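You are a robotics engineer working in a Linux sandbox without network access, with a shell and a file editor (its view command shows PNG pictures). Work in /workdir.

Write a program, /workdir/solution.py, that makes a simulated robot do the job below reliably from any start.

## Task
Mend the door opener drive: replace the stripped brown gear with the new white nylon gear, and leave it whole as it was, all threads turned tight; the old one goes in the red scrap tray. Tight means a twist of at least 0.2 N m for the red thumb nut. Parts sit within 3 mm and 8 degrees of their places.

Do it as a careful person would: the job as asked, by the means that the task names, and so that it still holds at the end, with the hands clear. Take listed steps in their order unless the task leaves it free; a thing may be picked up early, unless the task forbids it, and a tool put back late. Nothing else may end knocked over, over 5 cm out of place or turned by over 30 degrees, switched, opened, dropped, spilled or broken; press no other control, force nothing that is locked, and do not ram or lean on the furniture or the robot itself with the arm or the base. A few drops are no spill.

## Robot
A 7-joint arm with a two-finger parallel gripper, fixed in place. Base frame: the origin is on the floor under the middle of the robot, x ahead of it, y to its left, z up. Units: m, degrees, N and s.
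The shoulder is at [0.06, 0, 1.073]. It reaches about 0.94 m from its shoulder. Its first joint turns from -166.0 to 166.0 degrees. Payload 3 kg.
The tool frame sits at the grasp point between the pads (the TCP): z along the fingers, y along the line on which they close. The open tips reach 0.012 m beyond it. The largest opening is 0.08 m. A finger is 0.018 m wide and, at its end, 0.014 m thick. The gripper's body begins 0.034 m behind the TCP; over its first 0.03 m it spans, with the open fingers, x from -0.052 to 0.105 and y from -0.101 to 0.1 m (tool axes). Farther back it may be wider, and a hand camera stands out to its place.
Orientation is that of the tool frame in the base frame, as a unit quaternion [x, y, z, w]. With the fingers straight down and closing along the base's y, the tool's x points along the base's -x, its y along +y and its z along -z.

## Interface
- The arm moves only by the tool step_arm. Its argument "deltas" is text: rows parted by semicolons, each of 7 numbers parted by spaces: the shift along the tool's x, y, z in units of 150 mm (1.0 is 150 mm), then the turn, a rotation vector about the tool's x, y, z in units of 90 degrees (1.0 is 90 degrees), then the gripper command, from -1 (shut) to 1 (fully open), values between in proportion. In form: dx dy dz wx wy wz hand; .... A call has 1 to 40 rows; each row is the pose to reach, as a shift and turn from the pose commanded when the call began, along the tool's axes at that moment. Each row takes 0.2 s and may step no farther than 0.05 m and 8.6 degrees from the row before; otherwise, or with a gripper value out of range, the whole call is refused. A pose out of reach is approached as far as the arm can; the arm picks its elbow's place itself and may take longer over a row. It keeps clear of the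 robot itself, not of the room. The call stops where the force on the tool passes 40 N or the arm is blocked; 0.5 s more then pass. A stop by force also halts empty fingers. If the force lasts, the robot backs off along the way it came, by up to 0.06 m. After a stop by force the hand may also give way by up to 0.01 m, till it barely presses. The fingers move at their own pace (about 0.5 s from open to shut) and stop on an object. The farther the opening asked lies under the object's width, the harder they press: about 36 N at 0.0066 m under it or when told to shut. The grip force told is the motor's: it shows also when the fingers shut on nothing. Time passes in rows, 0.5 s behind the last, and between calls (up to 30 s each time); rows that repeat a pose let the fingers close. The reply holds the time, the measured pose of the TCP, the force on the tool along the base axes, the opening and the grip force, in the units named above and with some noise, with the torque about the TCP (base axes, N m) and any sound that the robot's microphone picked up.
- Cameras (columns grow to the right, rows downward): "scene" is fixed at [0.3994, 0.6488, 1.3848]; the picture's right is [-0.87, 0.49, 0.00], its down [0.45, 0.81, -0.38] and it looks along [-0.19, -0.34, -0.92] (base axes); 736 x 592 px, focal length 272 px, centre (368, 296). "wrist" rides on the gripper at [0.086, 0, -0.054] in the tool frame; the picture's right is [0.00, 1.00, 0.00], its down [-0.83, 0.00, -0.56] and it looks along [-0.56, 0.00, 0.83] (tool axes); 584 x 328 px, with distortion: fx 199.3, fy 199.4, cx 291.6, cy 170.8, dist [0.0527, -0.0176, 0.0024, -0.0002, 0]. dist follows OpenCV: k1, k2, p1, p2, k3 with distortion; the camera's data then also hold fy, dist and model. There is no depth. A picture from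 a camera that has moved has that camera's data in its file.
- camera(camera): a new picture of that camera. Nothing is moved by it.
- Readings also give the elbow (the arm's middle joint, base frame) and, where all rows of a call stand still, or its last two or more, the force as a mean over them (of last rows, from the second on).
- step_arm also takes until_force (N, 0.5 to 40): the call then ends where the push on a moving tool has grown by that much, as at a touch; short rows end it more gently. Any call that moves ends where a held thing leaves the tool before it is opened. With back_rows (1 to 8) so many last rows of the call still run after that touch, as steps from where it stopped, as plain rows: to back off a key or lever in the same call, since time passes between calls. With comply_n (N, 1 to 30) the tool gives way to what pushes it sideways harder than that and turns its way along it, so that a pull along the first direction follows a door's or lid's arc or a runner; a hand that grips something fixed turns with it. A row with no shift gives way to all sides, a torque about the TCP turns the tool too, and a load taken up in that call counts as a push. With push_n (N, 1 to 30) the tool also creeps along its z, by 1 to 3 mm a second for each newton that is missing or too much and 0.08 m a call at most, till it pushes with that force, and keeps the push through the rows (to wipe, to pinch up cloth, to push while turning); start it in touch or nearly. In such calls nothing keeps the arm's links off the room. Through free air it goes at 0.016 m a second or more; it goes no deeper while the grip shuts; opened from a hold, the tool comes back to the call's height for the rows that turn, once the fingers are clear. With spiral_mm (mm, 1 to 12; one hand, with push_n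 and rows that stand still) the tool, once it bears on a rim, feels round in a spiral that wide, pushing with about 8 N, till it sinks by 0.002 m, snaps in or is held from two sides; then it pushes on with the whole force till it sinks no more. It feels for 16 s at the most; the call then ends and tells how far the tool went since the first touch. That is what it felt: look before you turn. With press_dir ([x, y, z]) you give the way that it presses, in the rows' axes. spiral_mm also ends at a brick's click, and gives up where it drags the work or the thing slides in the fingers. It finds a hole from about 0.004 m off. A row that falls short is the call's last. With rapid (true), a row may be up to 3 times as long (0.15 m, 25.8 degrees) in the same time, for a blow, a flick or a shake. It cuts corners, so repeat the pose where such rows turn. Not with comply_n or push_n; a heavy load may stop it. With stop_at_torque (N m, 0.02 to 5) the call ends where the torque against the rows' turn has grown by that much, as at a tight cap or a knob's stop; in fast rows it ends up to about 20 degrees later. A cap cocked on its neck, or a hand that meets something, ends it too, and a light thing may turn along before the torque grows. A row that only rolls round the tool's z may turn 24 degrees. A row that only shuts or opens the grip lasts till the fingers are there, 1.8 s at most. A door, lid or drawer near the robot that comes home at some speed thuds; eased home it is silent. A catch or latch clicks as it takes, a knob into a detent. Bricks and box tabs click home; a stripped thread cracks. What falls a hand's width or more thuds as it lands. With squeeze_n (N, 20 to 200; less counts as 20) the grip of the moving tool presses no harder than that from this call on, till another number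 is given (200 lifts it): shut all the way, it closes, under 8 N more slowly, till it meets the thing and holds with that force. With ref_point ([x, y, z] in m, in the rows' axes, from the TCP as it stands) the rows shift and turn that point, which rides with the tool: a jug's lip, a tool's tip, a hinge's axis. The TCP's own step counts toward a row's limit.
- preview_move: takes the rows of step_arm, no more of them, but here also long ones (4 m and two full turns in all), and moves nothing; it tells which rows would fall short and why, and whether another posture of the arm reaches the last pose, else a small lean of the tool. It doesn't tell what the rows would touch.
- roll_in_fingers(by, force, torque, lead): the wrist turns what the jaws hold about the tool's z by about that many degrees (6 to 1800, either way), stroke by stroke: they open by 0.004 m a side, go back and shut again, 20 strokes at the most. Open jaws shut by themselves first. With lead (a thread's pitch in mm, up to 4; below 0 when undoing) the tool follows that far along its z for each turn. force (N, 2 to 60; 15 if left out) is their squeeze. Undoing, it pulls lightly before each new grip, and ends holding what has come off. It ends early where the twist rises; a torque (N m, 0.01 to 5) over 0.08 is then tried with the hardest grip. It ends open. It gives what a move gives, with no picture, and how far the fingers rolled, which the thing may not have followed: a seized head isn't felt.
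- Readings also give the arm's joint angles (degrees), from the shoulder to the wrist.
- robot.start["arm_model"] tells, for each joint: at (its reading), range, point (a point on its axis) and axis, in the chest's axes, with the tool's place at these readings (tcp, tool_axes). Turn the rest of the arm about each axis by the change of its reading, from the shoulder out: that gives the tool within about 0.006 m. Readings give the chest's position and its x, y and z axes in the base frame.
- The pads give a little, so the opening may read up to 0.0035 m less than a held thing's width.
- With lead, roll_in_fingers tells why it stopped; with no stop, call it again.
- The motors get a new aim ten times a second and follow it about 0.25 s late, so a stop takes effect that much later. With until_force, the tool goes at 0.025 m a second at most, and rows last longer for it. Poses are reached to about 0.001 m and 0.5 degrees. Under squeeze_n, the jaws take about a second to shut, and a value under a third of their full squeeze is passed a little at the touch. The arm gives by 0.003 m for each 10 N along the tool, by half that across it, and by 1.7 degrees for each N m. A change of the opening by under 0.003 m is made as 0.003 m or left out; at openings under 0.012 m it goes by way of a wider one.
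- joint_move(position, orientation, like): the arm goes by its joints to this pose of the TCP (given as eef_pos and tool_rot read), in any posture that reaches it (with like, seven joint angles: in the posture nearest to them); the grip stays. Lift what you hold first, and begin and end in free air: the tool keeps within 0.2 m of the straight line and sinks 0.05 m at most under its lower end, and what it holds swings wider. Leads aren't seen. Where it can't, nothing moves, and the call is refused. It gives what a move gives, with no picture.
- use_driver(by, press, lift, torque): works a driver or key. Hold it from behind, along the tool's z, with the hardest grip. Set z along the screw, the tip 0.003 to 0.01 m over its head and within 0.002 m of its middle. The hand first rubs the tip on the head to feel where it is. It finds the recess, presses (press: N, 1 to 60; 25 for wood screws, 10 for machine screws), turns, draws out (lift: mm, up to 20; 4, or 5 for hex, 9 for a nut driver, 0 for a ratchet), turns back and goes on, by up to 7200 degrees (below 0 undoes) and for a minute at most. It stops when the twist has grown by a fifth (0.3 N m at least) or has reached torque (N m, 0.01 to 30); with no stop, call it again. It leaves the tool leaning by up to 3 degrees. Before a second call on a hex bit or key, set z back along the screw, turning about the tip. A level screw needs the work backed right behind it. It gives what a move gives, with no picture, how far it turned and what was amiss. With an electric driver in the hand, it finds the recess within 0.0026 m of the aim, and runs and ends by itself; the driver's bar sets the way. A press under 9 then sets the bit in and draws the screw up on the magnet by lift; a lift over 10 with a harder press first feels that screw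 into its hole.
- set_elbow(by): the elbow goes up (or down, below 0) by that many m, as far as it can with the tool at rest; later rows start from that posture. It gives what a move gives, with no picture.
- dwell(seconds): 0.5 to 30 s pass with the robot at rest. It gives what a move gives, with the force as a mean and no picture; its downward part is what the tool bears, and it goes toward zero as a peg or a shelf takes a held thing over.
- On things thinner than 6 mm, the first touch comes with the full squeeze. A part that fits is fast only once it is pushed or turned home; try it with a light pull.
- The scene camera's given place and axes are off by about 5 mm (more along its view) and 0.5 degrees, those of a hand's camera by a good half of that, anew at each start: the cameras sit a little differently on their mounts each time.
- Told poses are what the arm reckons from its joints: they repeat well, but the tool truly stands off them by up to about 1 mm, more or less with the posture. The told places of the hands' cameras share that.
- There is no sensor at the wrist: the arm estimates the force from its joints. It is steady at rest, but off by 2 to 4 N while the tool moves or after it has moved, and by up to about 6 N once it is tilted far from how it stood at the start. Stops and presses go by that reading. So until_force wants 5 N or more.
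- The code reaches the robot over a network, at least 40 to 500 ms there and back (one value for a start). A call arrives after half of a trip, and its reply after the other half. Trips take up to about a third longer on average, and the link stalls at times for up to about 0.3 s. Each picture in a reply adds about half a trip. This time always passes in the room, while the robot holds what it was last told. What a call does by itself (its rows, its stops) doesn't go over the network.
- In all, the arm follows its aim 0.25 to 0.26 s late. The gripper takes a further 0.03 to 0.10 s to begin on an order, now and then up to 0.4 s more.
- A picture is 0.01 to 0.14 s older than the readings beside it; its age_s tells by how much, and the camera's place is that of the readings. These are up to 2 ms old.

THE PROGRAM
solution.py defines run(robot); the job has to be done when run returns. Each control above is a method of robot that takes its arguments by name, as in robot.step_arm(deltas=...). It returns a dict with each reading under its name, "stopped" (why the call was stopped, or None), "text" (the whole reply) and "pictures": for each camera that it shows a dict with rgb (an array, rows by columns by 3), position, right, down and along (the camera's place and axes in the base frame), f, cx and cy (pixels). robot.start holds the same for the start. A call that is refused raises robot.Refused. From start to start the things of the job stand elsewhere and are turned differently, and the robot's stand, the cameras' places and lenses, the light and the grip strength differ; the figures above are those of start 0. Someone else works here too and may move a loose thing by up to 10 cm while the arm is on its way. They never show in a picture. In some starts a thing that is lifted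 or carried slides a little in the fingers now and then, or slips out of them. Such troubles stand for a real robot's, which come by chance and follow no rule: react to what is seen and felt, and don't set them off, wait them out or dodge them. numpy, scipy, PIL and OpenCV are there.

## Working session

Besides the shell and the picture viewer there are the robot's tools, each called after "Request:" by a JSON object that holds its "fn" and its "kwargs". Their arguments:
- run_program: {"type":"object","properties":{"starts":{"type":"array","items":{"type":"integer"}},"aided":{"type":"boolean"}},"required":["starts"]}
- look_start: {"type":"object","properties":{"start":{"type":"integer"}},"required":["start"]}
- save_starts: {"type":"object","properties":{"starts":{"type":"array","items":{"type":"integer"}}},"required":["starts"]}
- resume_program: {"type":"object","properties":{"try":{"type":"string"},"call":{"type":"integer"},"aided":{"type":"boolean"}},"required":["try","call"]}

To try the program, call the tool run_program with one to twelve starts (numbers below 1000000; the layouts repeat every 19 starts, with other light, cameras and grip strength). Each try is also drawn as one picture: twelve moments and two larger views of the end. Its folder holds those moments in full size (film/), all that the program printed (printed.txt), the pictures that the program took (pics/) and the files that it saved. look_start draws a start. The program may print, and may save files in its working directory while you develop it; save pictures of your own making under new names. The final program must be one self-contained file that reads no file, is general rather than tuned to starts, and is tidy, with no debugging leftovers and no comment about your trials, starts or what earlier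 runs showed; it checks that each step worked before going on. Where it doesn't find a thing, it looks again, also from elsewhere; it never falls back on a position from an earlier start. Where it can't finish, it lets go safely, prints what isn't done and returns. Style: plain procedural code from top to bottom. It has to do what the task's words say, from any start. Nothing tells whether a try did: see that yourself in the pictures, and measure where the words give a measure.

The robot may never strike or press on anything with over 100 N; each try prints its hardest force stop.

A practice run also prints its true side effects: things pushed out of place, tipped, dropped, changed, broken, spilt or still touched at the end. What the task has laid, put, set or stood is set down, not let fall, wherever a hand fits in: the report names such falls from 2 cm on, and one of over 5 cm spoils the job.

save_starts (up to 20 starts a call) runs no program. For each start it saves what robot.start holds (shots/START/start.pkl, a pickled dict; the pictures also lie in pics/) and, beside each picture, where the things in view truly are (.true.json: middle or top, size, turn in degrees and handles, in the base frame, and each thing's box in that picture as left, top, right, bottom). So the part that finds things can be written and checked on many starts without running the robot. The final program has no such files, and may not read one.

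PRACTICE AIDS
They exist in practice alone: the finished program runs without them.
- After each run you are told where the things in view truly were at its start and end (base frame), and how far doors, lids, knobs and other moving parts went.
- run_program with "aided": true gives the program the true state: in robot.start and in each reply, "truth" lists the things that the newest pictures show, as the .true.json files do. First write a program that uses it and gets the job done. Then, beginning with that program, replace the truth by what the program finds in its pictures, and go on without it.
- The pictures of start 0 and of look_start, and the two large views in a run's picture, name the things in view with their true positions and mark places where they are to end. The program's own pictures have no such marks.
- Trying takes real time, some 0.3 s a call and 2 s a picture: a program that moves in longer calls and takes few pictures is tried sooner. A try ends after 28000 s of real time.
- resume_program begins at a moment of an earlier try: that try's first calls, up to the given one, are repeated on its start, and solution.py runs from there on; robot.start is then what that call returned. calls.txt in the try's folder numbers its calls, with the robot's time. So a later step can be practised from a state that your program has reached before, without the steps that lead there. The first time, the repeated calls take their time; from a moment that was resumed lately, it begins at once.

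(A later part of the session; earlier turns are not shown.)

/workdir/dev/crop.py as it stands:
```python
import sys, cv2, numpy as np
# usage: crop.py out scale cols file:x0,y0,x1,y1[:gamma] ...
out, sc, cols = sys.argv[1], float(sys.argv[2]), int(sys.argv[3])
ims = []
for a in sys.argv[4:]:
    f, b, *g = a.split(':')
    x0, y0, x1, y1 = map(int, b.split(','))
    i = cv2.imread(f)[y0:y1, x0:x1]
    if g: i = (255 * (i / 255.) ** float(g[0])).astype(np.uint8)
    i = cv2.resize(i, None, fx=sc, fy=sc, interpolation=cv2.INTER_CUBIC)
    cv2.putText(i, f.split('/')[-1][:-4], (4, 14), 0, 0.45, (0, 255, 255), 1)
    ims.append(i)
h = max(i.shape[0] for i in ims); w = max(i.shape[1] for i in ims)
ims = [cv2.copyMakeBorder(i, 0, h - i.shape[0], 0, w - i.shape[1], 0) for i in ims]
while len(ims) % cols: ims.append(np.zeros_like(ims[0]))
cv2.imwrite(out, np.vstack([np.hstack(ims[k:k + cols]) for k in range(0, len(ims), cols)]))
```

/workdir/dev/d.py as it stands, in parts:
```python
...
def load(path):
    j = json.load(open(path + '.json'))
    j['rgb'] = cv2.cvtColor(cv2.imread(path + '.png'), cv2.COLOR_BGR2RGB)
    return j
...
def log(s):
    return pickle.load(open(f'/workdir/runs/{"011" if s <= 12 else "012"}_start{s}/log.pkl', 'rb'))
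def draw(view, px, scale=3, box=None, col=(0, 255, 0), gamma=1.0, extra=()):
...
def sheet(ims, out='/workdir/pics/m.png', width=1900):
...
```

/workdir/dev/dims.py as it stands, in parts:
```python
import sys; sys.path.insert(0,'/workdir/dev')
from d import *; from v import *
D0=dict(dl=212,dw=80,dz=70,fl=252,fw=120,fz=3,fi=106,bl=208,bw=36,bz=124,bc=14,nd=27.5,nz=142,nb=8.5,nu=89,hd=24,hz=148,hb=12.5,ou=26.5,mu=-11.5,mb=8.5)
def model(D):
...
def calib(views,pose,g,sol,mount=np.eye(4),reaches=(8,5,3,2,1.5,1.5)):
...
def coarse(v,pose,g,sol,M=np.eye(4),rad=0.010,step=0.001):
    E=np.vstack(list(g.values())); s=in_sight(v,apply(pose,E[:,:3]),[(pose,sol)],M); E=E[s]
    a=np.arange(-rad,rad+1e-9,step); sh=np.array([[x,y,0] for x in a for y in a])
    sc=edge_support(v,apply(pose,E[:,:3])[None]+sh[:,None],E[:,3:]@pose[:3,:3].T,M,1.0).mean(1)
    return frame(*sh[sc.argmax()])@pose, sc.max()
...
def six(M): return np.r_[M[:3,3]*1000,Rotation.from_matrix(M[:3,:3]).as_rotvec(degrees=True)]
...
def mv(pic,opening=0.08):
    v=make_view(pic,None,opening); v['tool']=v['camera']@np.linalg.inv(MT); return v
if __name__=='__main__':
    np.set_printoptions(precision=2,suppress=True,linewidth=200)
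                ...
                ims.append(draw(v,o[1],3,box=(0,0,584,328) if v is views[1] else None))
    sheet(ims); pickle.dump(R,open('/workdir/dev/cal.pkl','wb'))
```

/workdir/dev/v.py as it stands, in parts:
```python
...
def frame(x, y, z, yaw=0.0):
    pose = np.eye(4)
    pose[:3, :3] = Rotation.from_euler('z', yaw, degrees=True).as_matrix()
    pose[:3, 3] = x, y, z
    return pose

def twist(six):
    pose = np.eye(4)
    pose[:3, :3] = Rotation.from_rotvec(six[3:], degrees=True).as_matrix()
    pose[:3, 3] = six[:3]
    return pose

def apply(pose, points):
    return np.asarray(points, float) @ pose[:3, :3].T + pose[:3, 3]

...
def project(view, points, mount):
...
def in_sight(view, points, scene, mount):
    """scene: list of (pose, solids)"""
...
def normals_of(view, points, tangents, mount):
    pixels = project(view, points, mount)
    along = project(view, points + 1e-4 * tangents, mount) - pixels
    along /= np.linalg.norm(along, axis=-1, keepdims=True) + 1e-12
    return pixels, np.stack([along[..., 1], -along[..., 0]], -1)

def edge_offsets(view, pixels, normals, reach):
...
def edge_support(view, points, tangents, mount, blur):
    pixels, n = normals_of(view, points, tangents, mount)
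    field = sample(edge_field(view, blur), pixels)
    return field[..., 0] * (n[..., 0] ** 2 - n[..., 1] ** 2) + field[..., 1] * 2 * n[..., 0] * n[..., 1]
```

View /workdir/pics/m.png

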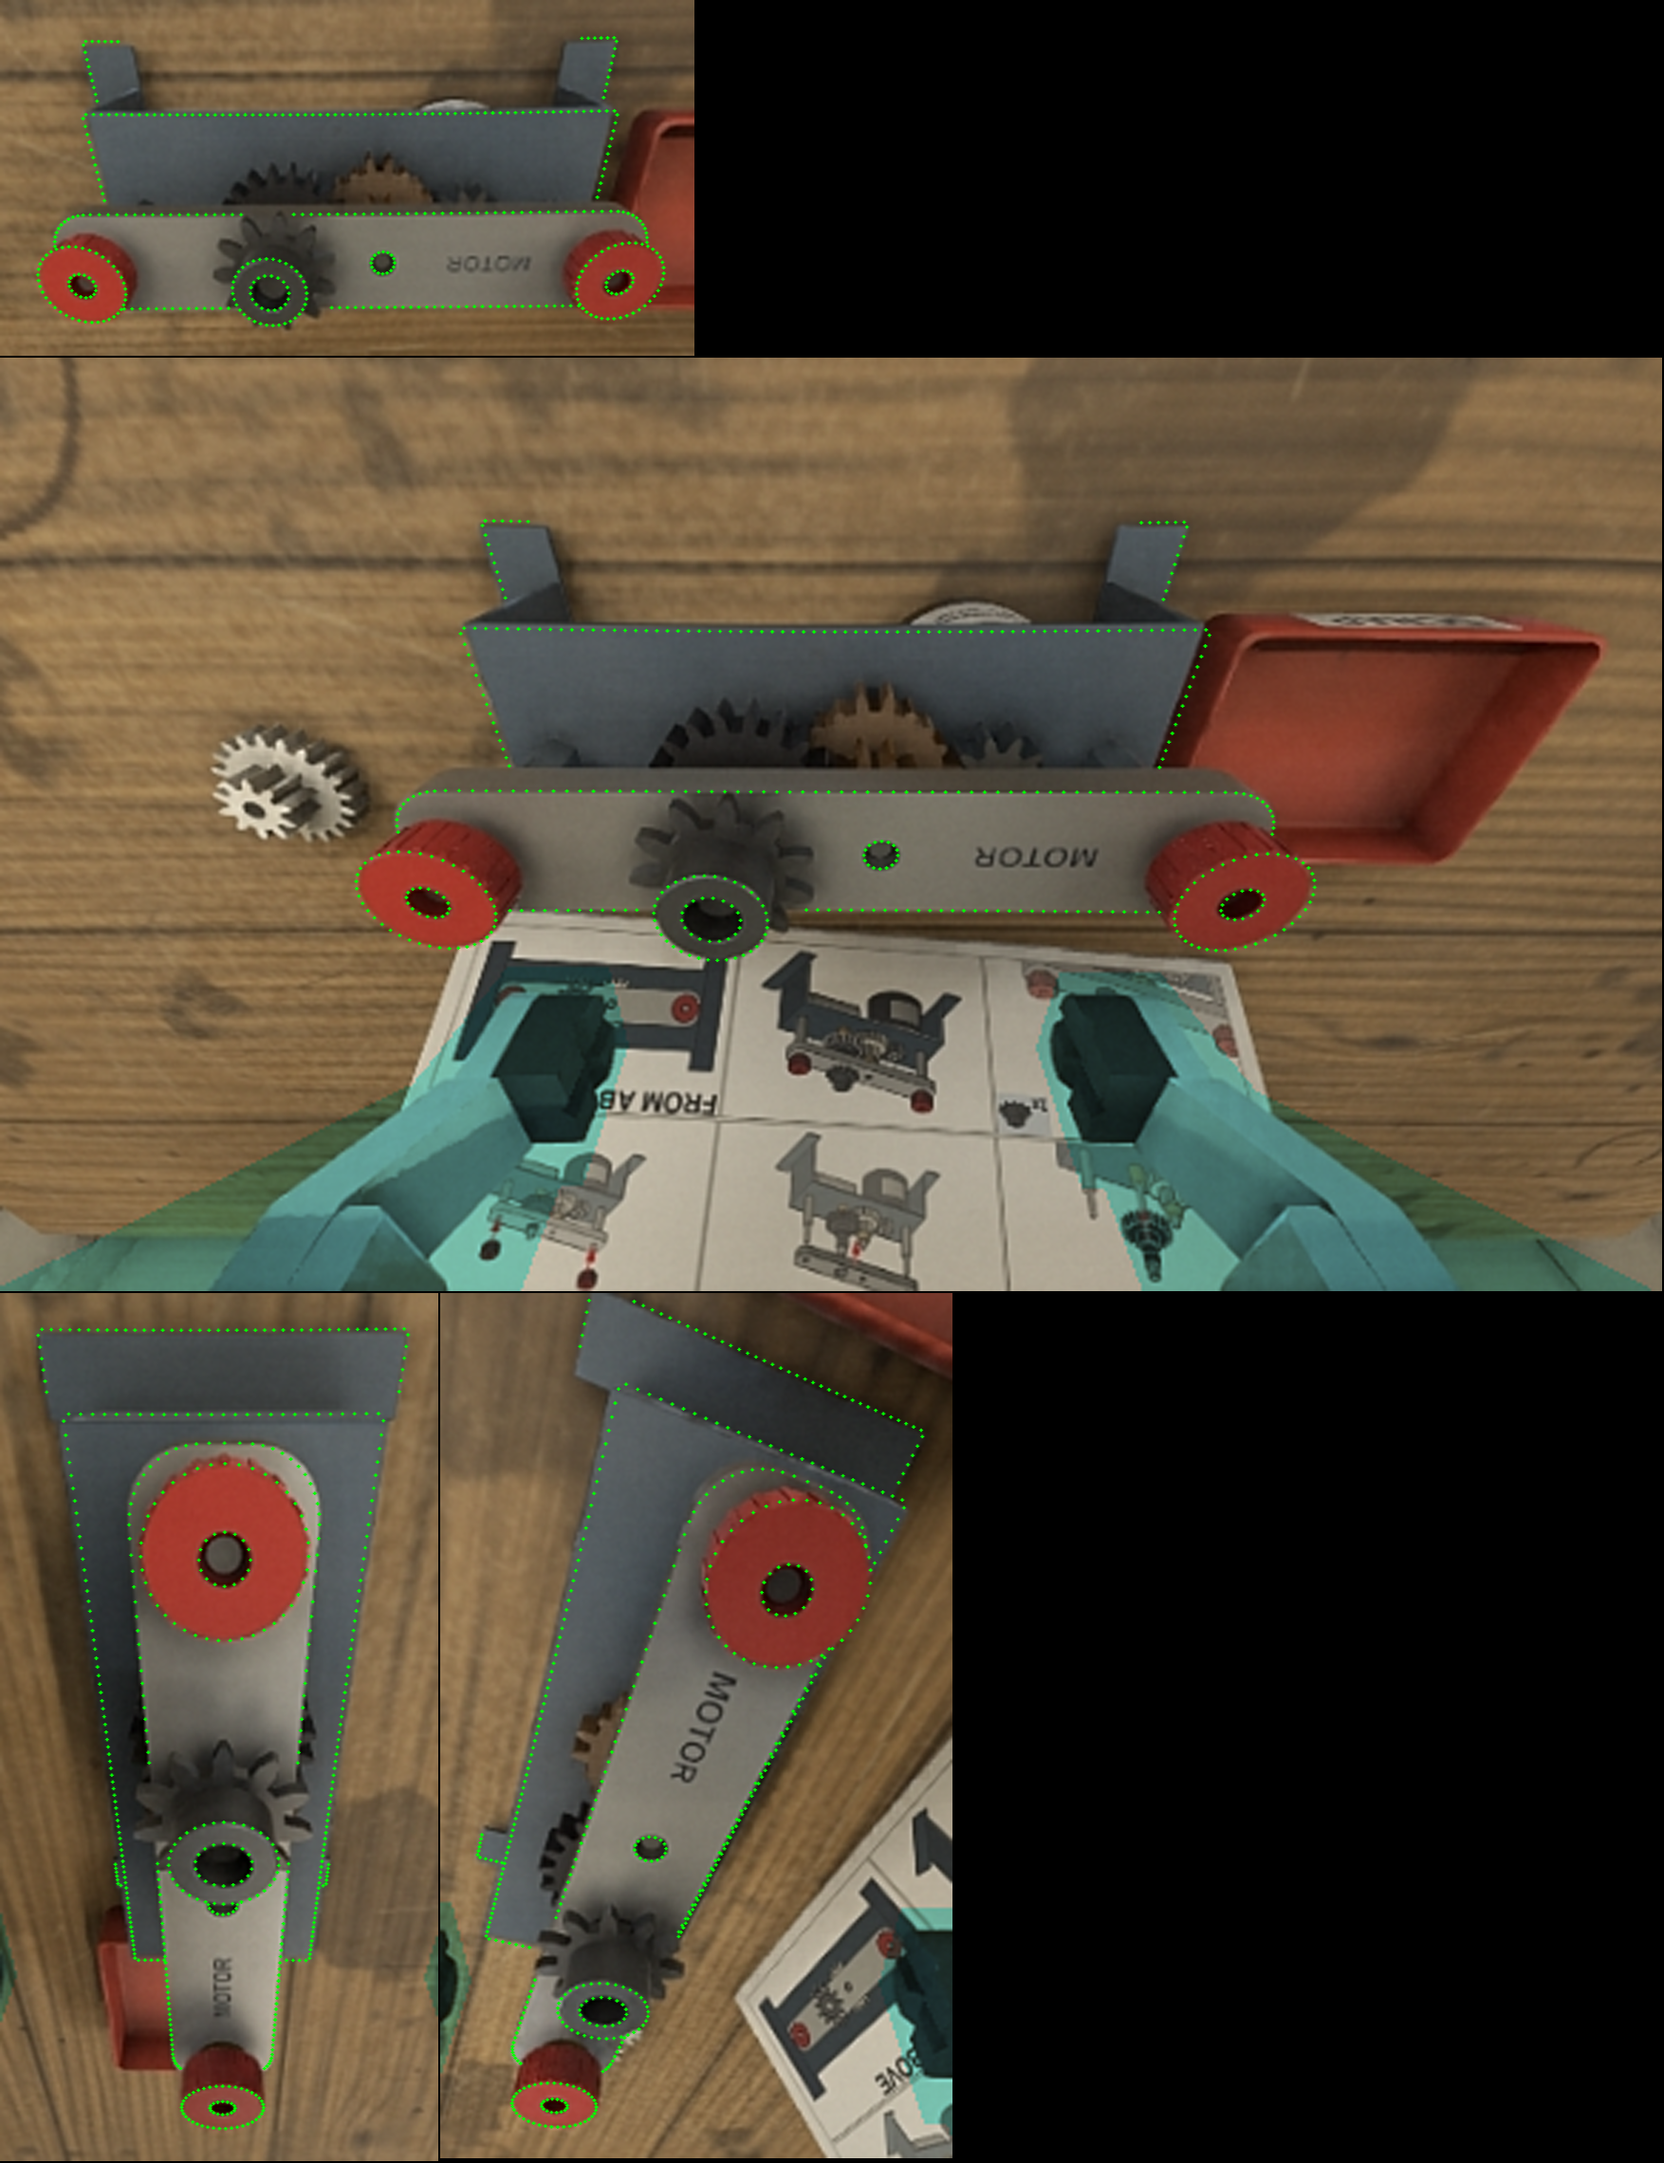

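```bash
cd /workdir && cat > dev/bundle.py <<'E'
import sys; sys.path.insert(0,'/workdir/dev')
from dims import *
np.set_printoptions(precision=2,suppress=True,linewidth=200)
def bundle(items, model, D, free, iters=(2.5,2,1.5,1.5,1.5), sig6=(.002,.002,.002,.5,.5,.5), prior=2.0):
    """items: [view, pose, mount, other solids]; the pose of each is free; dimensions shared"""
    D=dict(D); D00=dict(D); sig6=np.array(sig6)
    for reach in iters:
        g,sol=model(D); E=np.vstack(list(g.values())); lab=np.concatenate([[k]*len(v) for k,v in g.items()])
        dE=[]
        for k in free:
            for eps in (1e-4,-1e-4):
                E2=np.vstack(list(model({**D,k:D[k]+eps})[0].values()))
                if len(E2)==len(E): break
            dE.append((E2-E)[:,:3]/eps)
        H=np.eye(len(free))/prior**2; rhs=np.array([(D00[k]-D[k])/prior**2 for k in free]); keep=[]; allr=[]
        for it in items:
            v,P,M=it[:3]; others=it[3] if len(it)>3 else []
            pts=apply(P,E[:,:3]); s=in_sight(v,pts,[(P,sol)]+others,M)
            px,n=normals_of(v,pts[s],E[s,3:]@P[:3,:3].T,M); off,w=edge_offsets(v,px,n,reach)
            ww=np.sqrt(w/(1+(off/(0.25*reach))**2))
            Jp=np.array([((project(v,apply(P@twist(np.eye(6)[k]*sig6*1e-3),E[s,:3]),M)-px)*n).sum(1)*1e3 for k in range(6)]).T*ww[:,None]
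            Jd=np.array([((project(v,apply(P,E[s,:3]+d[s]*1e-3),M)-px)*n).sum(1)*1e3 for d in dE]).T*ww[:,None]
            b=off*ww; Hi=np.linalg.inv(Jp.T@Jp+np.eye(6)); B=Jp.T@Jd
            H+=Jd.T@Jd-B.T@Hi@B; rhs+=Jd.T@b-B.T@Hi@(Jp.T@b); keep.append((Hi,B,Jp.T@b)); allr.append((lab[s],off,w)); 
        d=np.linalg.solve(H,rhs)
        for k,x in zip(free,d): D[k]+=x
        for it,(Hi,B,gp) in zip(items,keep): it[1]=it[1]@twist(sig6*(Hi@(gp-B@d)))
    lab,off,w=[np.concatenate(x) for x in zip(*allr)]
    print({k:round(float(D[k]),2) for k in free})
    print({str(k):(round(float(np.median(np.abs(off[lab==k]))),2),round(float(w[lab==k].mean()),2)) for k in g if (lab==k).any()})
    return D
if __name__=='__main__':
    R=pickle.load(open('/workdir/dev/cal.pkl','rb')); items=[]
    for s in range(1,20):
        for l in log(s)[2:6]: items.append([mv(l['pic']),*R[s]])
    D=dict(D0,dl=211,dw=82,fz=1)
    D=bundle(items,model,D,[k for k in D0 if k not in('nu','bz','fi')])
    g,sol=model(D); R2={}
    for s in range(1,20):
        P,M,th,out,lab=calib([mv(l['pic']) for l in log(s)[2:6]],R[s][0],g,sol,R[s][1],reaches=(2.5,2,1.5,1.5,1.5,1.5)); R2[s]=(P,M)
        print(s,six(M),np.array([np.median(np.abs(o[3])) for o in out]))
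    print(np.mean([six(m) for p,m in R2.values()],0),np.std([six(m) for p,m in R2.values()],0))
    pickle.dump((R2,D),open('/workdir/dev/cal2.pkl','wb'))
E
time python3 dev/bundle.py
```

```text
{'dl': 211.43, 'dw': 83.87, 'dz': 68.09, 'fl': 251.45, 'fw': 119.55, 'fz': 5.38, 'bl': 207.85, 'bw': 36.14, 'bc': 12.15, 'nd': 27.55, 'nz': 141.52, 'nb': 8.34, 'hd': 24.09, 'hz': 147.5, 'hb': 12.09, 'ou': 26.1, 'mu': -11.93, 'mb': 8.46}
{'deck': (0.31, 0.8), 'feet': (0.26, 0.71), 'bridge': (0.18, 0.84), 'nut': (0.3, 0.88), 'nutb': (0.3, 0.98), 'hub': (0.32, 0.87), 'hubb': (0.22, 0.95), 'hole': (0.17, 0.99)}
1 [-0.93  4.88  0.91  0.12  0.38 -0.37] [0.24 0.24 0.21 0.33]
2 [ 0.27  0.01  3.6  -0.02  0.11 -0.08] [0.25 0.27 0.3  0.41]
3 [-2.14  0.8   1.86  0.06  0.08 -0.15] [0.2  0.27 0.29 0.32]
4 [ 1.27  3.61  4.69 -0.29  0.12  0.08] [0.35 0.25 0.32 0.36]
5 [-2.02 -1.43  3.88  0.27  0.4  -0.19] [0.21 0.3  0.32 0.37]
6 [-0.38  1.35  4.27 -0.24  0.13 -0.2 ] [0.21 0.32 0.29 0.32]
7 [-0.34  1.7  -2.99 -0.06  0.05 -0.32] [0.26 0.25 0.3  0.46]
8 [ 0.08  4.04 -1.04 -0.32  0.16  0.02] [0.33 0.27 0.27 0.39]
9 [ 0.24  2.94  1.92 -0.27  0.52  0.43] [0.17 0.22 0.28 0.31]
10 [-2.99  0.94 -3.04  0.27  0.3  -0.3 ] [0.14 0.26 0.28 0.31]
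11 [-2.8   3.76  3.08  0.04  0.37 -0.21] [0.25 0.32 0.28 0.36]
12 [-0.96  0.22 -3.2   0.08  0.58 -0.7 ] [0.21 0.26 0.28 0.4 ]
13 [-0.15 -0.68 -2.12 -0.11  0.1   0.25] [0.28 0.33 0.29 0.38]
14 [-2.07  2.73 -5.07  0.28  0.56 -0.35] [0.4  0.51 0.43 0.87]
15 [-0.57  2.56  2.63  0.    0.17 -0.34] [0.35 0.25 0.37 0.44]
16 [ 1.96  2.96 -2.59 -0.21  0.1  -0.02] [0.27 0.35 0.31 0.33]
17 [-0.77  0.56  7.01  0.12  0.11 -0.38] [0.28 0.31 0.33 0.34]
18 [-0.96  1.15  0.57  0.07  0.64 -0.57] [0.22 0.24 0.28 0.39]
19 [ 0.08  2.83  0.28  0.07  0.21 -0.3 ] [0.26 0.28 0.31 0.37]
[-0.69  1.84  0.77 -0.01  0.27 -0.19] [1.26 1.67 3.22 0.18 0.19 0.26]
real	0m27.378s
user	0m17.347s
sys	0m6.888s
```

```bash
cd /workdir && python3 dev/crop.py pics/m.png 7 2 shots/0/pics/000_wrist.png:130,205,250,300:0.6 shots/0/pics/000_wrist.png:335,205,455,300:0.6 shots/3/pics/000_wrist.png:130,205,250,300:0.6 shots/3/pics/000_wrist.png:335,205,455,300:0.6
```

```text
(no output)
```

View /workdir/pics/m.png

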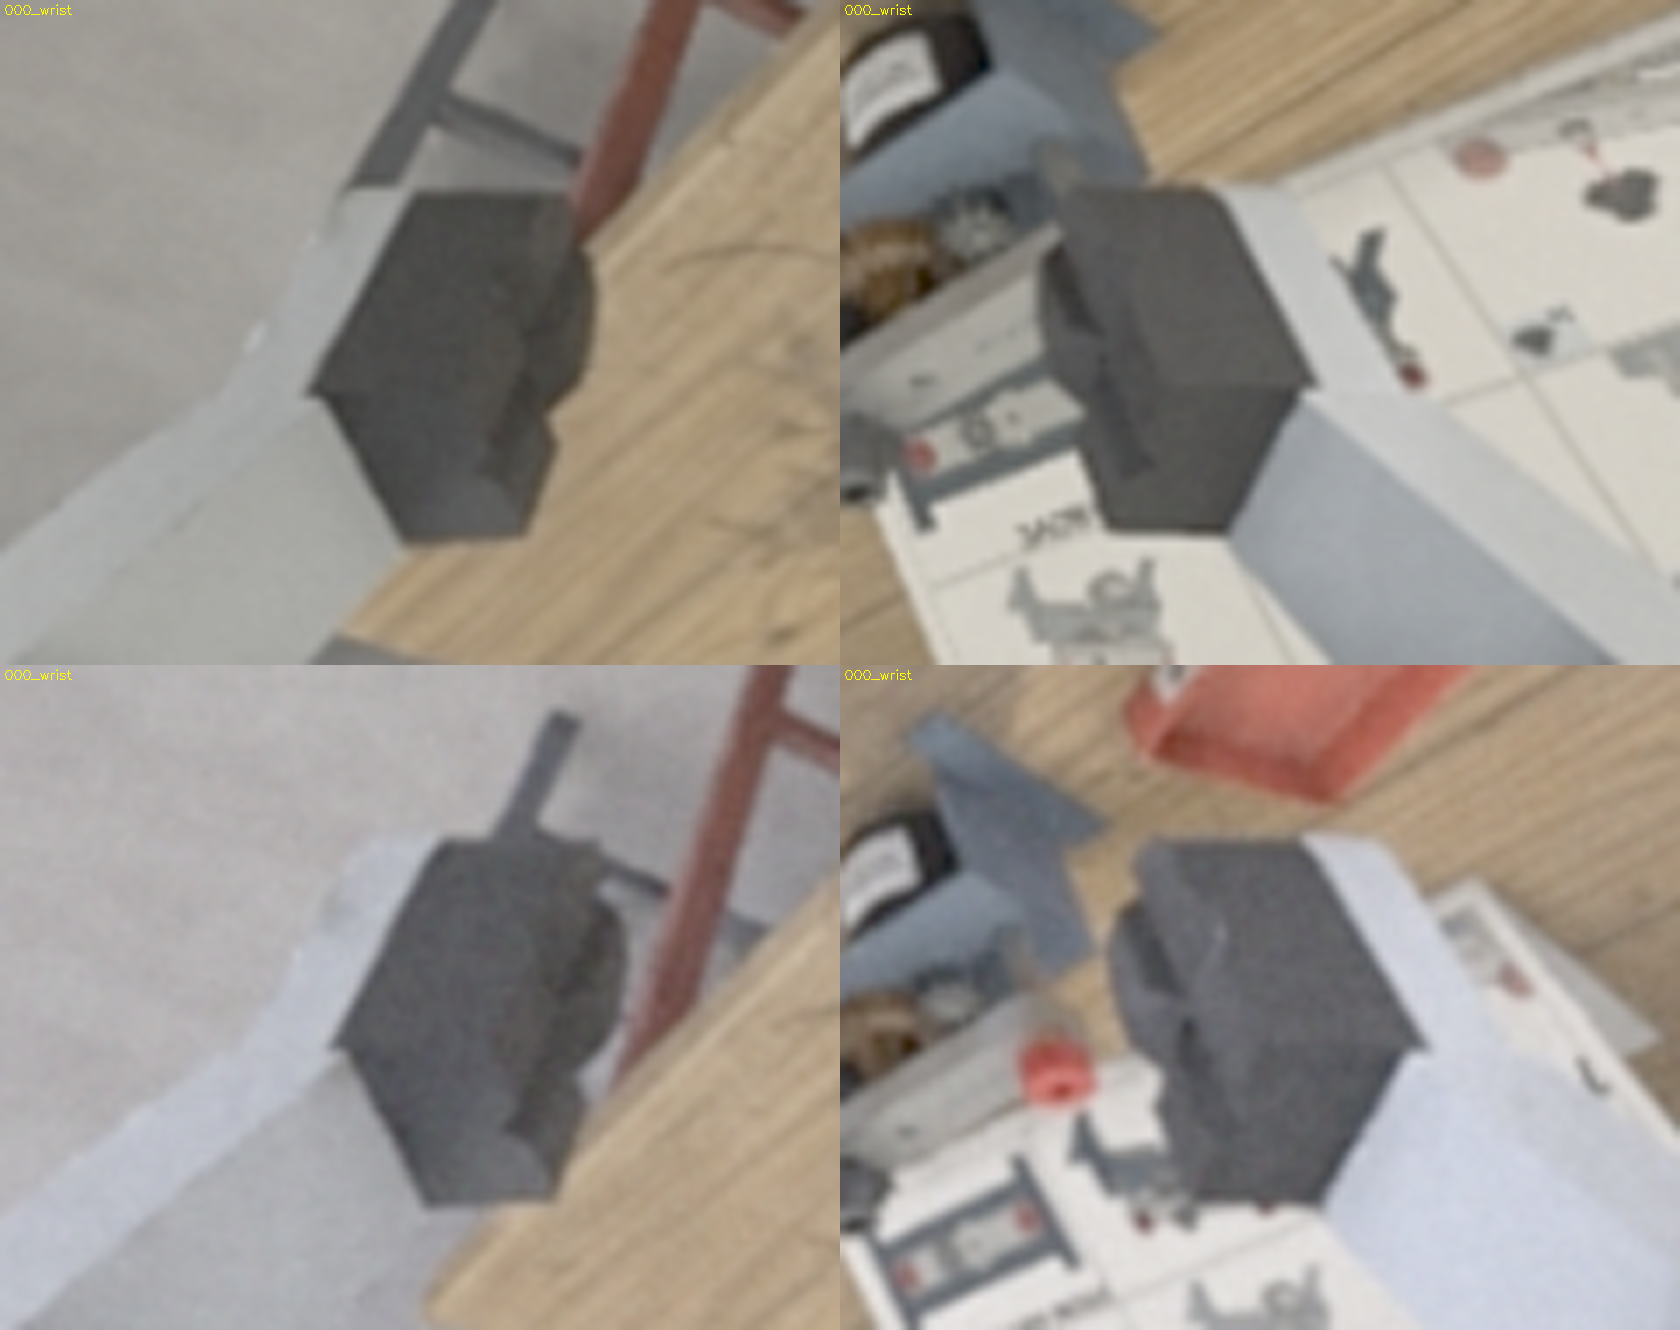

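```bash
cd /workdir && cat > dev/fing.py <<'E'
import sys; sys.path.insert(0,'/workdir/dev')
from bundle import *
R2,D=pickle.load(open('/workdir/dev/cal2.pkl','rb'))
def line(a,b,n):
    a=np.array(a,float);b=np.array(b,float); return [[*(a+(b-a)*(i+.5)/n)*MM,*(b-a)/np.linalg.norm(b-a)] for i in range(n)]
def fmodel(F,half=40):
    g={k:[] for k in 'ABTK'}
    for s in (1,-1):
        g['A']+=line((F['x1'],s*(half+F['ya']),F['z0']+2),(F['x1'],s*(half+F['ya2']),F['z1']-2),8)
        g['B']+=line((F['x1']-2,s*(half+F['yb']),F['z0']),(F['x0']+2,s*(half+F['yb']),F['z0']),8)
        g['T']+=line((F['x1'],s*(half+1.5),F['z1']),(F['x1'],s*(half+F['ya2']-1),F['z1']),5)
        g['K']+=line((F['x0'],s*(half+1.5),F['z0']),(F['x0'],s*(half+F['yb']-1),F['z0']),5)
    return {k:np.array(v) for k,v in g.items()},np.array([box(1,1,500,501)])
F0=dict(x1=9,x0=-9,z0=-6,z1=12,ya=9.5,ya2=9.5,yb=9)
if __name__=='__main__':
    items=[];T0=[]
    for s in range(1,20):
        for l in log(s)[0:1]+log(s)[6:7]:
            v=mv(l['pic']); T=v['tool']; v['tool']=None; items.append([v,T.copy(),R2[s][1]]); T0.append(T)
    F=bundle(items,fmodel,F0,['x1','z0','z1','ya','ya2','yb'],iters=(5,4,3,2,1.5,1.5),sig6=(.001,.001,.001,.2,.2,.2))
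    d=np.array([six(np.linalg.inv(T)@it[1]) for T,it in zip(T0,items)])
    for k in range(0,len(d),2): print(k//2+1,d[k],d[k+1])
    print(d.mean(0),d.std(0))
    g,_=fmodel(F);E=np.vstack(list(g.values()))
    sheet([draw(it[0],project(it[0],apply(it[1],E[:,:3]),it[2]),5,gamma=0.6) for it in items[:8:2]],width=1400)
E
python3 dev/fing.py
```

```text
{'x1': 7.38, 'z0': -4.86, 'z1': 10.96, 'ya': 10.18, 'ya2': 10.07, 'yb': 8.45}
{'A': (0.09, 1.0), 'B': (0.09, 1.0), 'T': (0.15, 0.95), 'K': (0.14, 0.96)}
1 [-0.55  0.17 -0.25  0.19 -0.08 -0.02] [-0.57  0.11 -0.26  0.12 -0.06 -0.19]
2 [ 0.19 -0.13  0.05 -0.03  0.03  0.02] [ 0.08 -0.07  0.06  0.01  0.05 -0.04]
3 [-0.03  0.15  1.04  0.14  0.03 -0.08] [-0.01  0.13  1.04  0.13  0.07 -0.1 ]
4 [ 0.02 -0.01 -0.28  0.05  0.09 -0.09] [-0.06 -0.02 -0.32 -0.04  0.01 -0.16]
5 [ 0.06  0.16  0.18  0.18 -0.01 -0.08] [ 0.07  0.15  0.14  0.17  0.04 -0.13]
6 [ 0.18  0.07 -0.15 -0.02  0.01  0.01] [ 0.12  0.09 -0.16 -0.04  0.   -0.  ]
7 [-0.19  0.24 -0.48  0.18  0.01 -0.07] [-0.13  0.18 -0.48  0.12 -0.02 -0.11]
8 [ 0.1   0.25 -0.16  0.12 -0.02 -0.07] [ 0.09  0.22 -0.2   0.04 -0.03 -0.02]
9 [ 0.25  0.14 -0.21 -0.16  0.02  0.01] [ 0.2   0.19 -0.21 -0.1  -0.03 -0.01]
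10 [ 0.2   0.    0.6   0.22 -0.   -0.22] [ 0.17 -0.02  0.6   0.21  0.03 -0.18]
11 [ 0.08  0.07  0.19  0.16  0.06 -0.09] [ 0.11 -0.05  0.14 -0.04 -0.09 -0.22]
12 [-0.15  0.12 -0.    0.29  0.08 -0.24] [-0.11  0.07 -0.05  0.2   0.03 -0.26]
13 [-0.31  0.17 -0.15 -0.13 -0.01  0.1 ] [-0.25  0.09 -0.15 -0.24 -0.07 -0.03]
14 [-0.84 -0.2   0.95  0.17  0.03 -0.21] [-0.92 -0.18  0.95  0.23  0.04 -0.25]
15 [ 0.28 -0.01 -0.21  0.1  -0.04 -0.01] [ 0.23 -0.06 -0.22  0.01  0.02 -0.17]
16 [-0.35  0.06  0.07 -0.14 -0.02 -0.08] [-0.4   0.13  0.05 -0.02 -0.04 -0.02]
17 [ 0.67  0.23 -0.65  0.11 -0.03 -0.16] [ 0.65  0.24 -0.65  0.11 -0.02 -0.18]
18 [ 0.15  0.29 -0.15  0.34  0.04 -0.25] [ 0.11  0.23 -0.26  0.2  -0.02 -0.19]
19 [ 0.    0.47 -0.47  0.12 -0.01 -0.07] [ 0.04  0.44 -0.46  0.09  0.02 -0.12]
[-0.02  0.11 -0.01  0.08  0.   -0.1 ] [0.33 0.15 0.44 0.13 0.04 0.09]
```

View /workdir/pics/m.png

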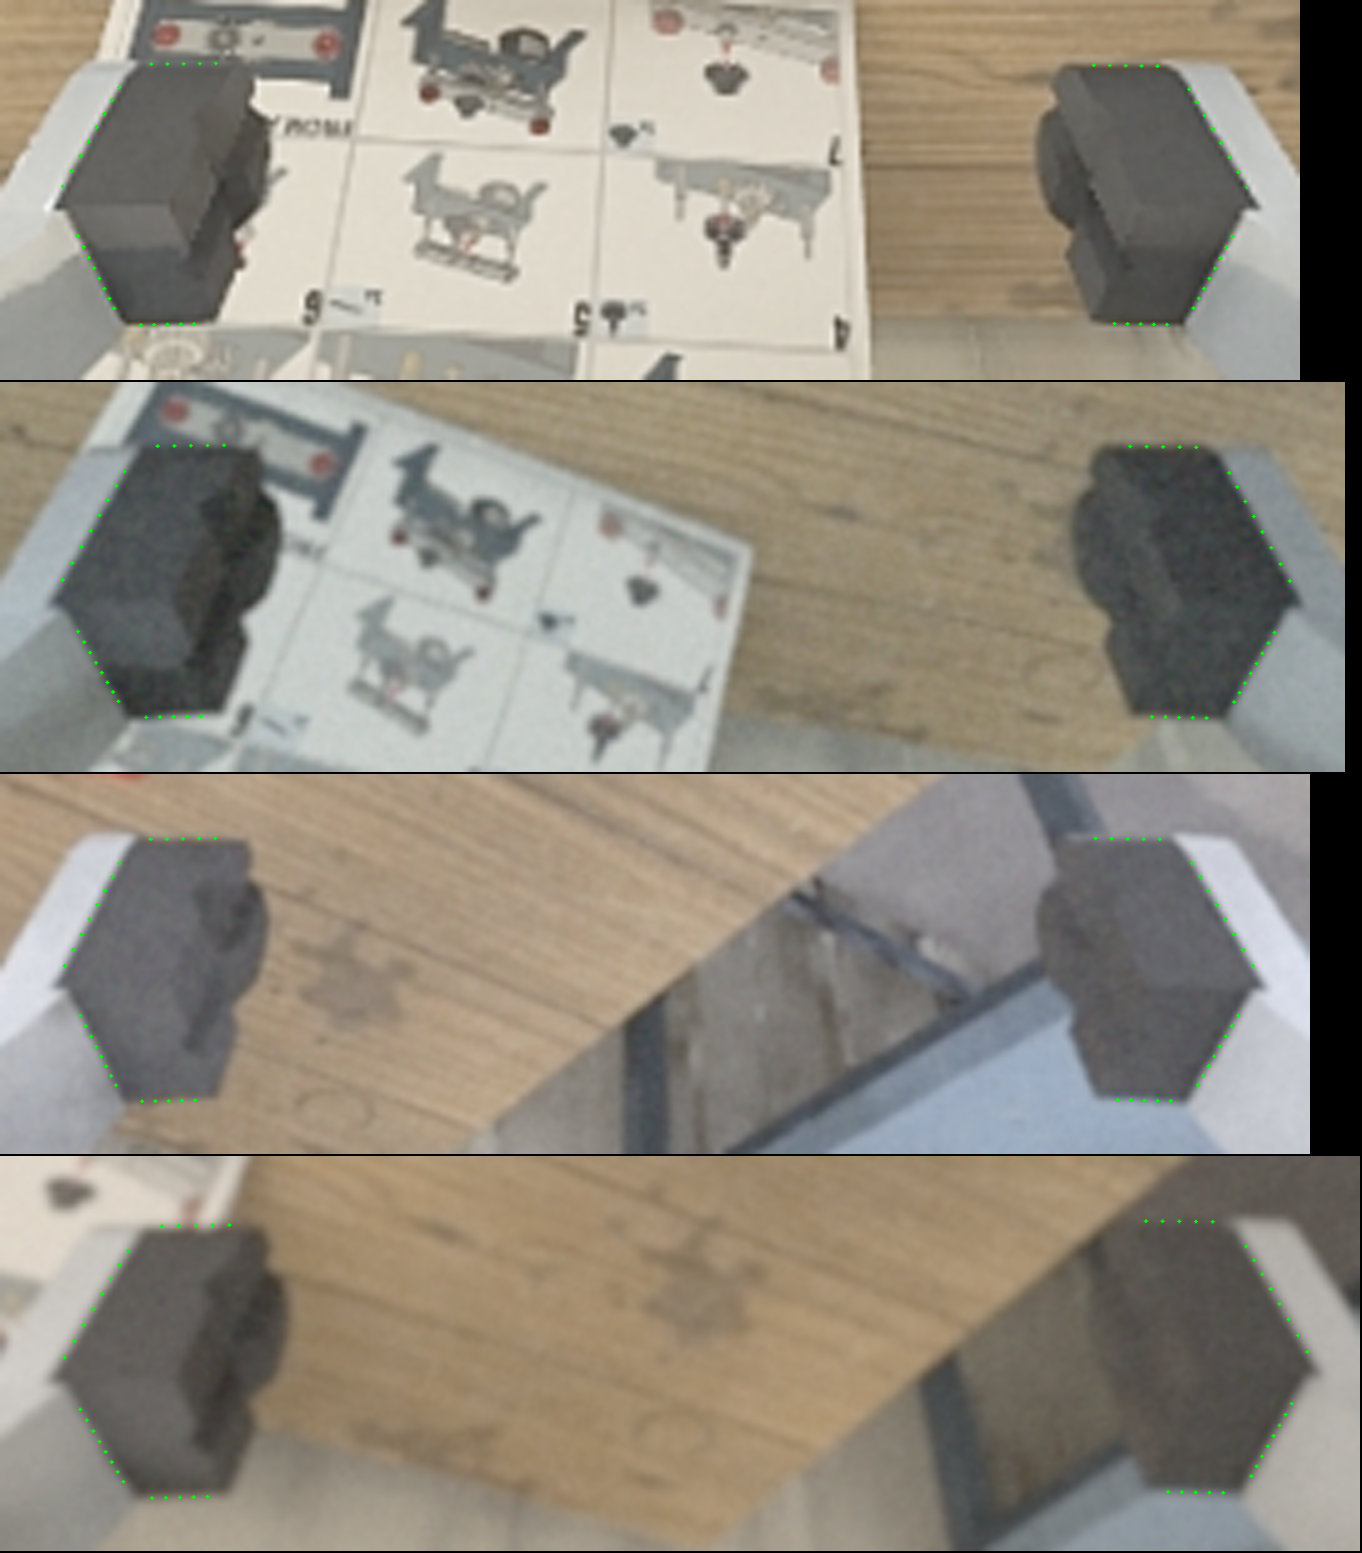

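```bash
cd /workdir && cat > dev/one.py <<'E'
import sys; sys.path.insert(0,'/workdir/dev')
from fing import *
F=dict(x1=7.4,x0=-9,z0=-4.85,z1=10.95,ya=10.15,ya2=10.1,yb=8.45)
PAD=np.vstack(list(fmodel(F)[0].values()))
D=dict(D0,dl=211.6,dw=83.9,dz=68,fl=251.6,fw=119.6,fz=5.3,bc=12,nd=27.5,nz=141.6,nb=8.4,hz=147.6,hb=12.1,ou=26.1,mu=-11.9)
g,sol=model(D); E=np.vstack(list(g.values()))
def padfit(v):
    a=np.arange(-.009,.0091,.0005); best=(-1,None)
    for dz in np.arange(-.008,.0081,.002):
        sh=np.array([[x,y,dz] for x in a for y in a])
        C=v['camera']
        sc=edge_support(v,apply(v['tool'],PAD[:,:3])[None]-(sh@C[:3,:3].T)[:,None],PAD[:,3:]@v['tool'][:3,:3].T,np.eye(4),1.0).mean(1)
        if sc.max()>best[0]: best=(sc.max(),sh[sc.argmax()])
    return frame(*best[1]),best[0]
def one(v,pose,mount,reaches=(3,3,2,1.5,1.5,1.5),drive=True):
    sig=np.array([.01,.01,.01,1e-5,1e-5,5,.003,.003,.003,.35,.35,.35]); th=np.zeros(12)
    for reach in reaches:
        P=pose@twist(th[:6]); M=mount@twist(th[6:])
        s=in_sight(v,apply(P,E[:,:3]),[(P,sol)],M)&drive
        pts=lambda t:np.vstack([apply(pose@twist(t[:6]),E[s,:3]),apply(v['tool'],PAD[:,:3])])
        px,n=normals_of(v,pts(th),np.vstack([E[s,3:]@P[:3,:3].T,PAD[:,3:]@v['tool'][:3,:3].T]),M); off,w=edge_offsets(v,px,n,reach)
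        J=np.array([((project(v,pts(t),mount@twist(t[6:]))-px)*n).sum(1)*1e3 for t in th+np.diag(sig)*1e-3]).T
        ww=np.sqrt(w/(1+(off/(0.25*reach))**2))*2
        A=J*ww[:,None]; th+=sig*np.linalg.solve(A.T@A+np.eye(12),A.T@(off*ww)-th/sig)
    return pose@twist(th[:6]),mount@twist(th[6:])
if __name__=='__main__':
    allm=[];allp=[]
    for s in range(1,20):
        ms=[];ps=[]
        for l in log(s)[2:6]:
            v=mv(l['pic']); M,q=padfit(v); _,M=one(v,R2[s][0],M,drive=False)
            P,q2=coarse(v,R2[s][0],g,sol,M)
            P,M=one(v,P,M); ms.append(six(M)); ps.append(six(np.linalg.inv(R2[s][0])@P)[[0,1,2,5]])
        allm.append(ms);allp.append(ps)
        print(s,round(q,2),round(q2,2),np.array(ms)[:,3:].ravel(),'|',six(R2[s][1])[3:],'z',np.array(ps)[:,2])
    allm=np.array(allm);allp=np.array(allp)
    print('mount mean per view\n',allm.mean(0)); print('spread\n',(allm-allm.mean(1,keepdims=True)).std(0))
    print('pose mean\n',allp.mean(0),'\nstd\n',(allp-allp.mean(1,keepdims=True)).std(0))
E
time python3 dev/one.py
```

```text
1 0.82 0.64 [ 0.2   0.09 -0.03  0.19  0.08 -0.03  0.11  0.14 -0.09  0.07  0.3  -0.09] | [ 0.12  0.38 -0.37] z [-0.93 -0.39 -0.21 -0.33]
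2 0.87 0.65 [ 0.09  0.04 -0.03 -0.03  0.02 -0.01 -0.09 -0.02  0.02 -0.04  0.33 -0.16] | [-0.02  0.11 -0.08] z [-0.55 -0.01  0.09 -0.02]
3 0.85 0.65 [ 0.19 -0.1   0.13  0.01 -0.07  0.07  0.16  0.02 -0.03  0.07 -0.2   0.15] | [ 0.06  0.08 -0.15] z [0.73 0.66 1.27 1.05]
4 0.87 0.66 [-0.05 -0.01  0.17 -0.18 -0.04  0.27 -0.28  0.11  0.15 -0.28  0.05  0.26] | [-0.29  0.12  0.08] z [-1.27 -0.47 -0.13 -0.48]
5 0.9 0.65 [0.4  0.06 0.24 0.46 0.09 0.17 0.19 0.25 0.03 0.28 0.06 0.19] | [ 0.27  0.4  -0.19] z [-0.19  0.41  0.05 -0.02]
6 0.9 0.68 [-0.14  0.06 -0.15 -0.37  0.02 -0.15 -0.33 -0.11 -0.15 -0.26  0.25 -0.26] | [-0.24  0.13 -0.2 ] z [-0.6  -0.49 -0.07  0.06]
7 0.89 0.62 [-0.07 -0.27 -0.   -0.16 -0.22 -0.04  0.03 -0.27 -0.07 -0.27  0.2  -0.13] | [-0.06  0.05 -0.32] z [-0.87 -0.75 -0.26 -0.84]
8 0.8 0.66 [-0.35  0.02  0.21  0.    0.03  0.25 -0.05 -0.02  0.18 -0.28  0.24  0.16] | [-0.32  0.16  0.02] z [-0.75 -0.37 -0.23 -0.32]
9 0.87 0.65 [-0.13  0.55  0.34 -0.2   0.53  0.35 -0.3   0.44  0.3  -0.28  0.59  0.35] | [-0.27  0.52  0.43] z [-0.58 -0.43  0.12 -0.3 ]
10 0.83 0.64 [ 0.35  0.08  0.11  0.18  0.14  0.1   0.14  0.12  0.07  0.3  -0.27  0.25] | [ 0.27  0.3  -0.3 ] z [0.51 0.47 0.63 0.66]
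11 0.87 0.65 [ 0.32  0.22  0.03  0.23  0.16  0.1  -0.11  0.22 -0.06  0.05  0.17  0.04] | [ 0.04  0.37 -0.21] z [-0.13  0.02  0.4   0.22]
12 0.87 0.61 [ 0.23  0.13 -0.12  0.03  0.08 -0.09  0.13  0.04 -0.1  -0.02  0.71 -0.26] | [ 0.08  0.58 -0.7 ] z [-0.86 -0.26  0.05 -0.41]
13 0.85 0.62 [-0.12  0.31 -0.03 -0.08  0.41 -0.05 -0.31  0.26 -0.06 -0.16  0.25 -0.07] | [-0.11  0.1   0.25] z [-0.38 -0.49  0.12  0.05]
14 0.86 0.63 [ 0.04  0.06  0.17  0.14  0.08  0.19  0.12  0.19  0.12 -0.    0.2   0.17] | [ 0.28  0.56 -0.35] z [-0.73 -0.57 -0.12 -0.35]
15 0.86 0.66 [ 0.11 -0.03 -0.12 -0.07 -0.03 -0.14 -0.03 -0.2  -0.1  -0.02  0.25 -0.21] | [ 0.    0.17 -0.34] z [-1.21 -0.57  0.34 -0.08]
16 0.87 0.65 [-0.22  0.19 -0.05 -0.35  0.12 -0.   -0.35 -0.07 -0.06 -0.17  0.08  0.01] | [-0.21  0.1  -0.02] z [-0.73 -0.58  0.01 -0.06]
17 0.89 0.62 [ 0.08 -0.28  0.02  0.11 -0.32  0.09  0.27  0.   -0.11 -0.07  0.1  -0.14] | [ 0.12  0.11 -0.38] z [-1.07 -0.77 -0.24 -0.73]
18 0.81 0.6 [ 0.15  0.15  0.08 -0.01  0.15  0.1   0.06  0.01  0.14 -0.    0.61 -0.02] | [ 0.07  0.64 -0.57] z [-0.51 -0.42 -0.13 -0.25]
19 0.87 0.67 [-0.06  0.05 -0.1  -0.03  0.1  -0.09  0.08  0.01 -0.12 -0.08  0.22 -0.13] | [ 0.07  0.21 -0.3 ] z [-1.12 -0.84 -0.17 -0.42]
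mount mean per view
 [[-0.23  1.89  0.71  0.05  0.07  0.05]
 [-0.22  1.79  0.75 -0.01  0.07  0.06]
 [-0.29  1.74  0.83 -0.03  0.06  0.  ]
 [-0.55  1.71  0.82 -0.06  0.22  0.01]]
spread
 [[0.14 0.13 0.06 0.08 0.06 0.03]
 [0.17 0.13 0.06 0.08 0.07 0.03]
 [0.27 0.17 0.08 0.11 0.12 0.05]
 [0.42 0.11 0.05 0.07 0.18 0.07]]
pose mean
 [[ 0.21 -0.04 -0.59 -0.28]
 [ 0.11  0.1  -0.31 -0.3 ]
 [ 0.01  0.3   0.08 -0.28]
 [ 0.17 -0.07 -0.14 -0.2 ]] 
std
 [[0.11 0.24 0.18 0.06]
 [0.1  0.16 0.16 0.06]
 [0.22 0.21 0.16 0.12]
 [0.25 0.16 0.13 0.14]]
real	0m39.763s
user	0m32.173s
sys	0m5.193s
```

```bash
cd /workdir && python3 dev/crop.py pics/m.png 4 3 runs/007_start0/pics/137_wrist.png:220,170,360,310:0.6 runs/007_start0/pics/152_wrist.png:220,160,360,310:0.6 runs/009_start0/pics/242_wrist.png:390,120,530,240:0.6 runs/008_start0/pics/175_wrist.png:220,170,360,310:0.8 runs/008_start0/pics/165_wrist.png:220,160,360,310:0.7 runs/008_start0/pics/201_wrist.png:240,110,380,230:0.7 runs/007_start0/pics/141_wrist.png:400,0,540,150:0.7 runs/009_start0/pics/242_wrist.png:450,0,584,120:0.8 runs/008_start0/pics/190_wrist.png:220,150,360,310:0.7; ls runs/004_start0/pics runs/002_start0/pics runs/003_start0/pics runs/005_start0/pics runs/006_start0/pics| grep -v json | tr '\n' ' '
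```

```text
runs/002_start0/pics: 000_scene.png 000_wrist.png 002_wrist.png 005_wrist.png 009_wrist.png 012_wrist.png 013_scene.png  runs/003_start0/pics: 013_wrist.png 016_wrist.png 018_wrist.png 020_wrist.png  runs/004_start0/pics: 000_scene.png 000_wrist.png 002_wrist.png 005_wrist.png 007_wrist.png 010_wrist.png 017_wrist.png 021_wrist.png 024_wrist.png 026_wrist.png 028_wrist.png 031_wrist.png 033_wrist.png 036_wrist.png 039_wrist.png 042_wrist.png 045_wrist.png  runs/005_start0/pics: 048_wrist.png 051_wrist.png 054_wrist.png 056_wrist.png  runs/006_start0/pics: 061_wrist.png 066_wrist.png 068_wrist.png 080_wrist.png 087_wrist.png 092_wrist.png 094_wrist.png 096_wrist.png 098_wrist.png 100_wrist.png 102_wrist.png 104_wrist.png 106_wrist.png 108_wrist.png 
```

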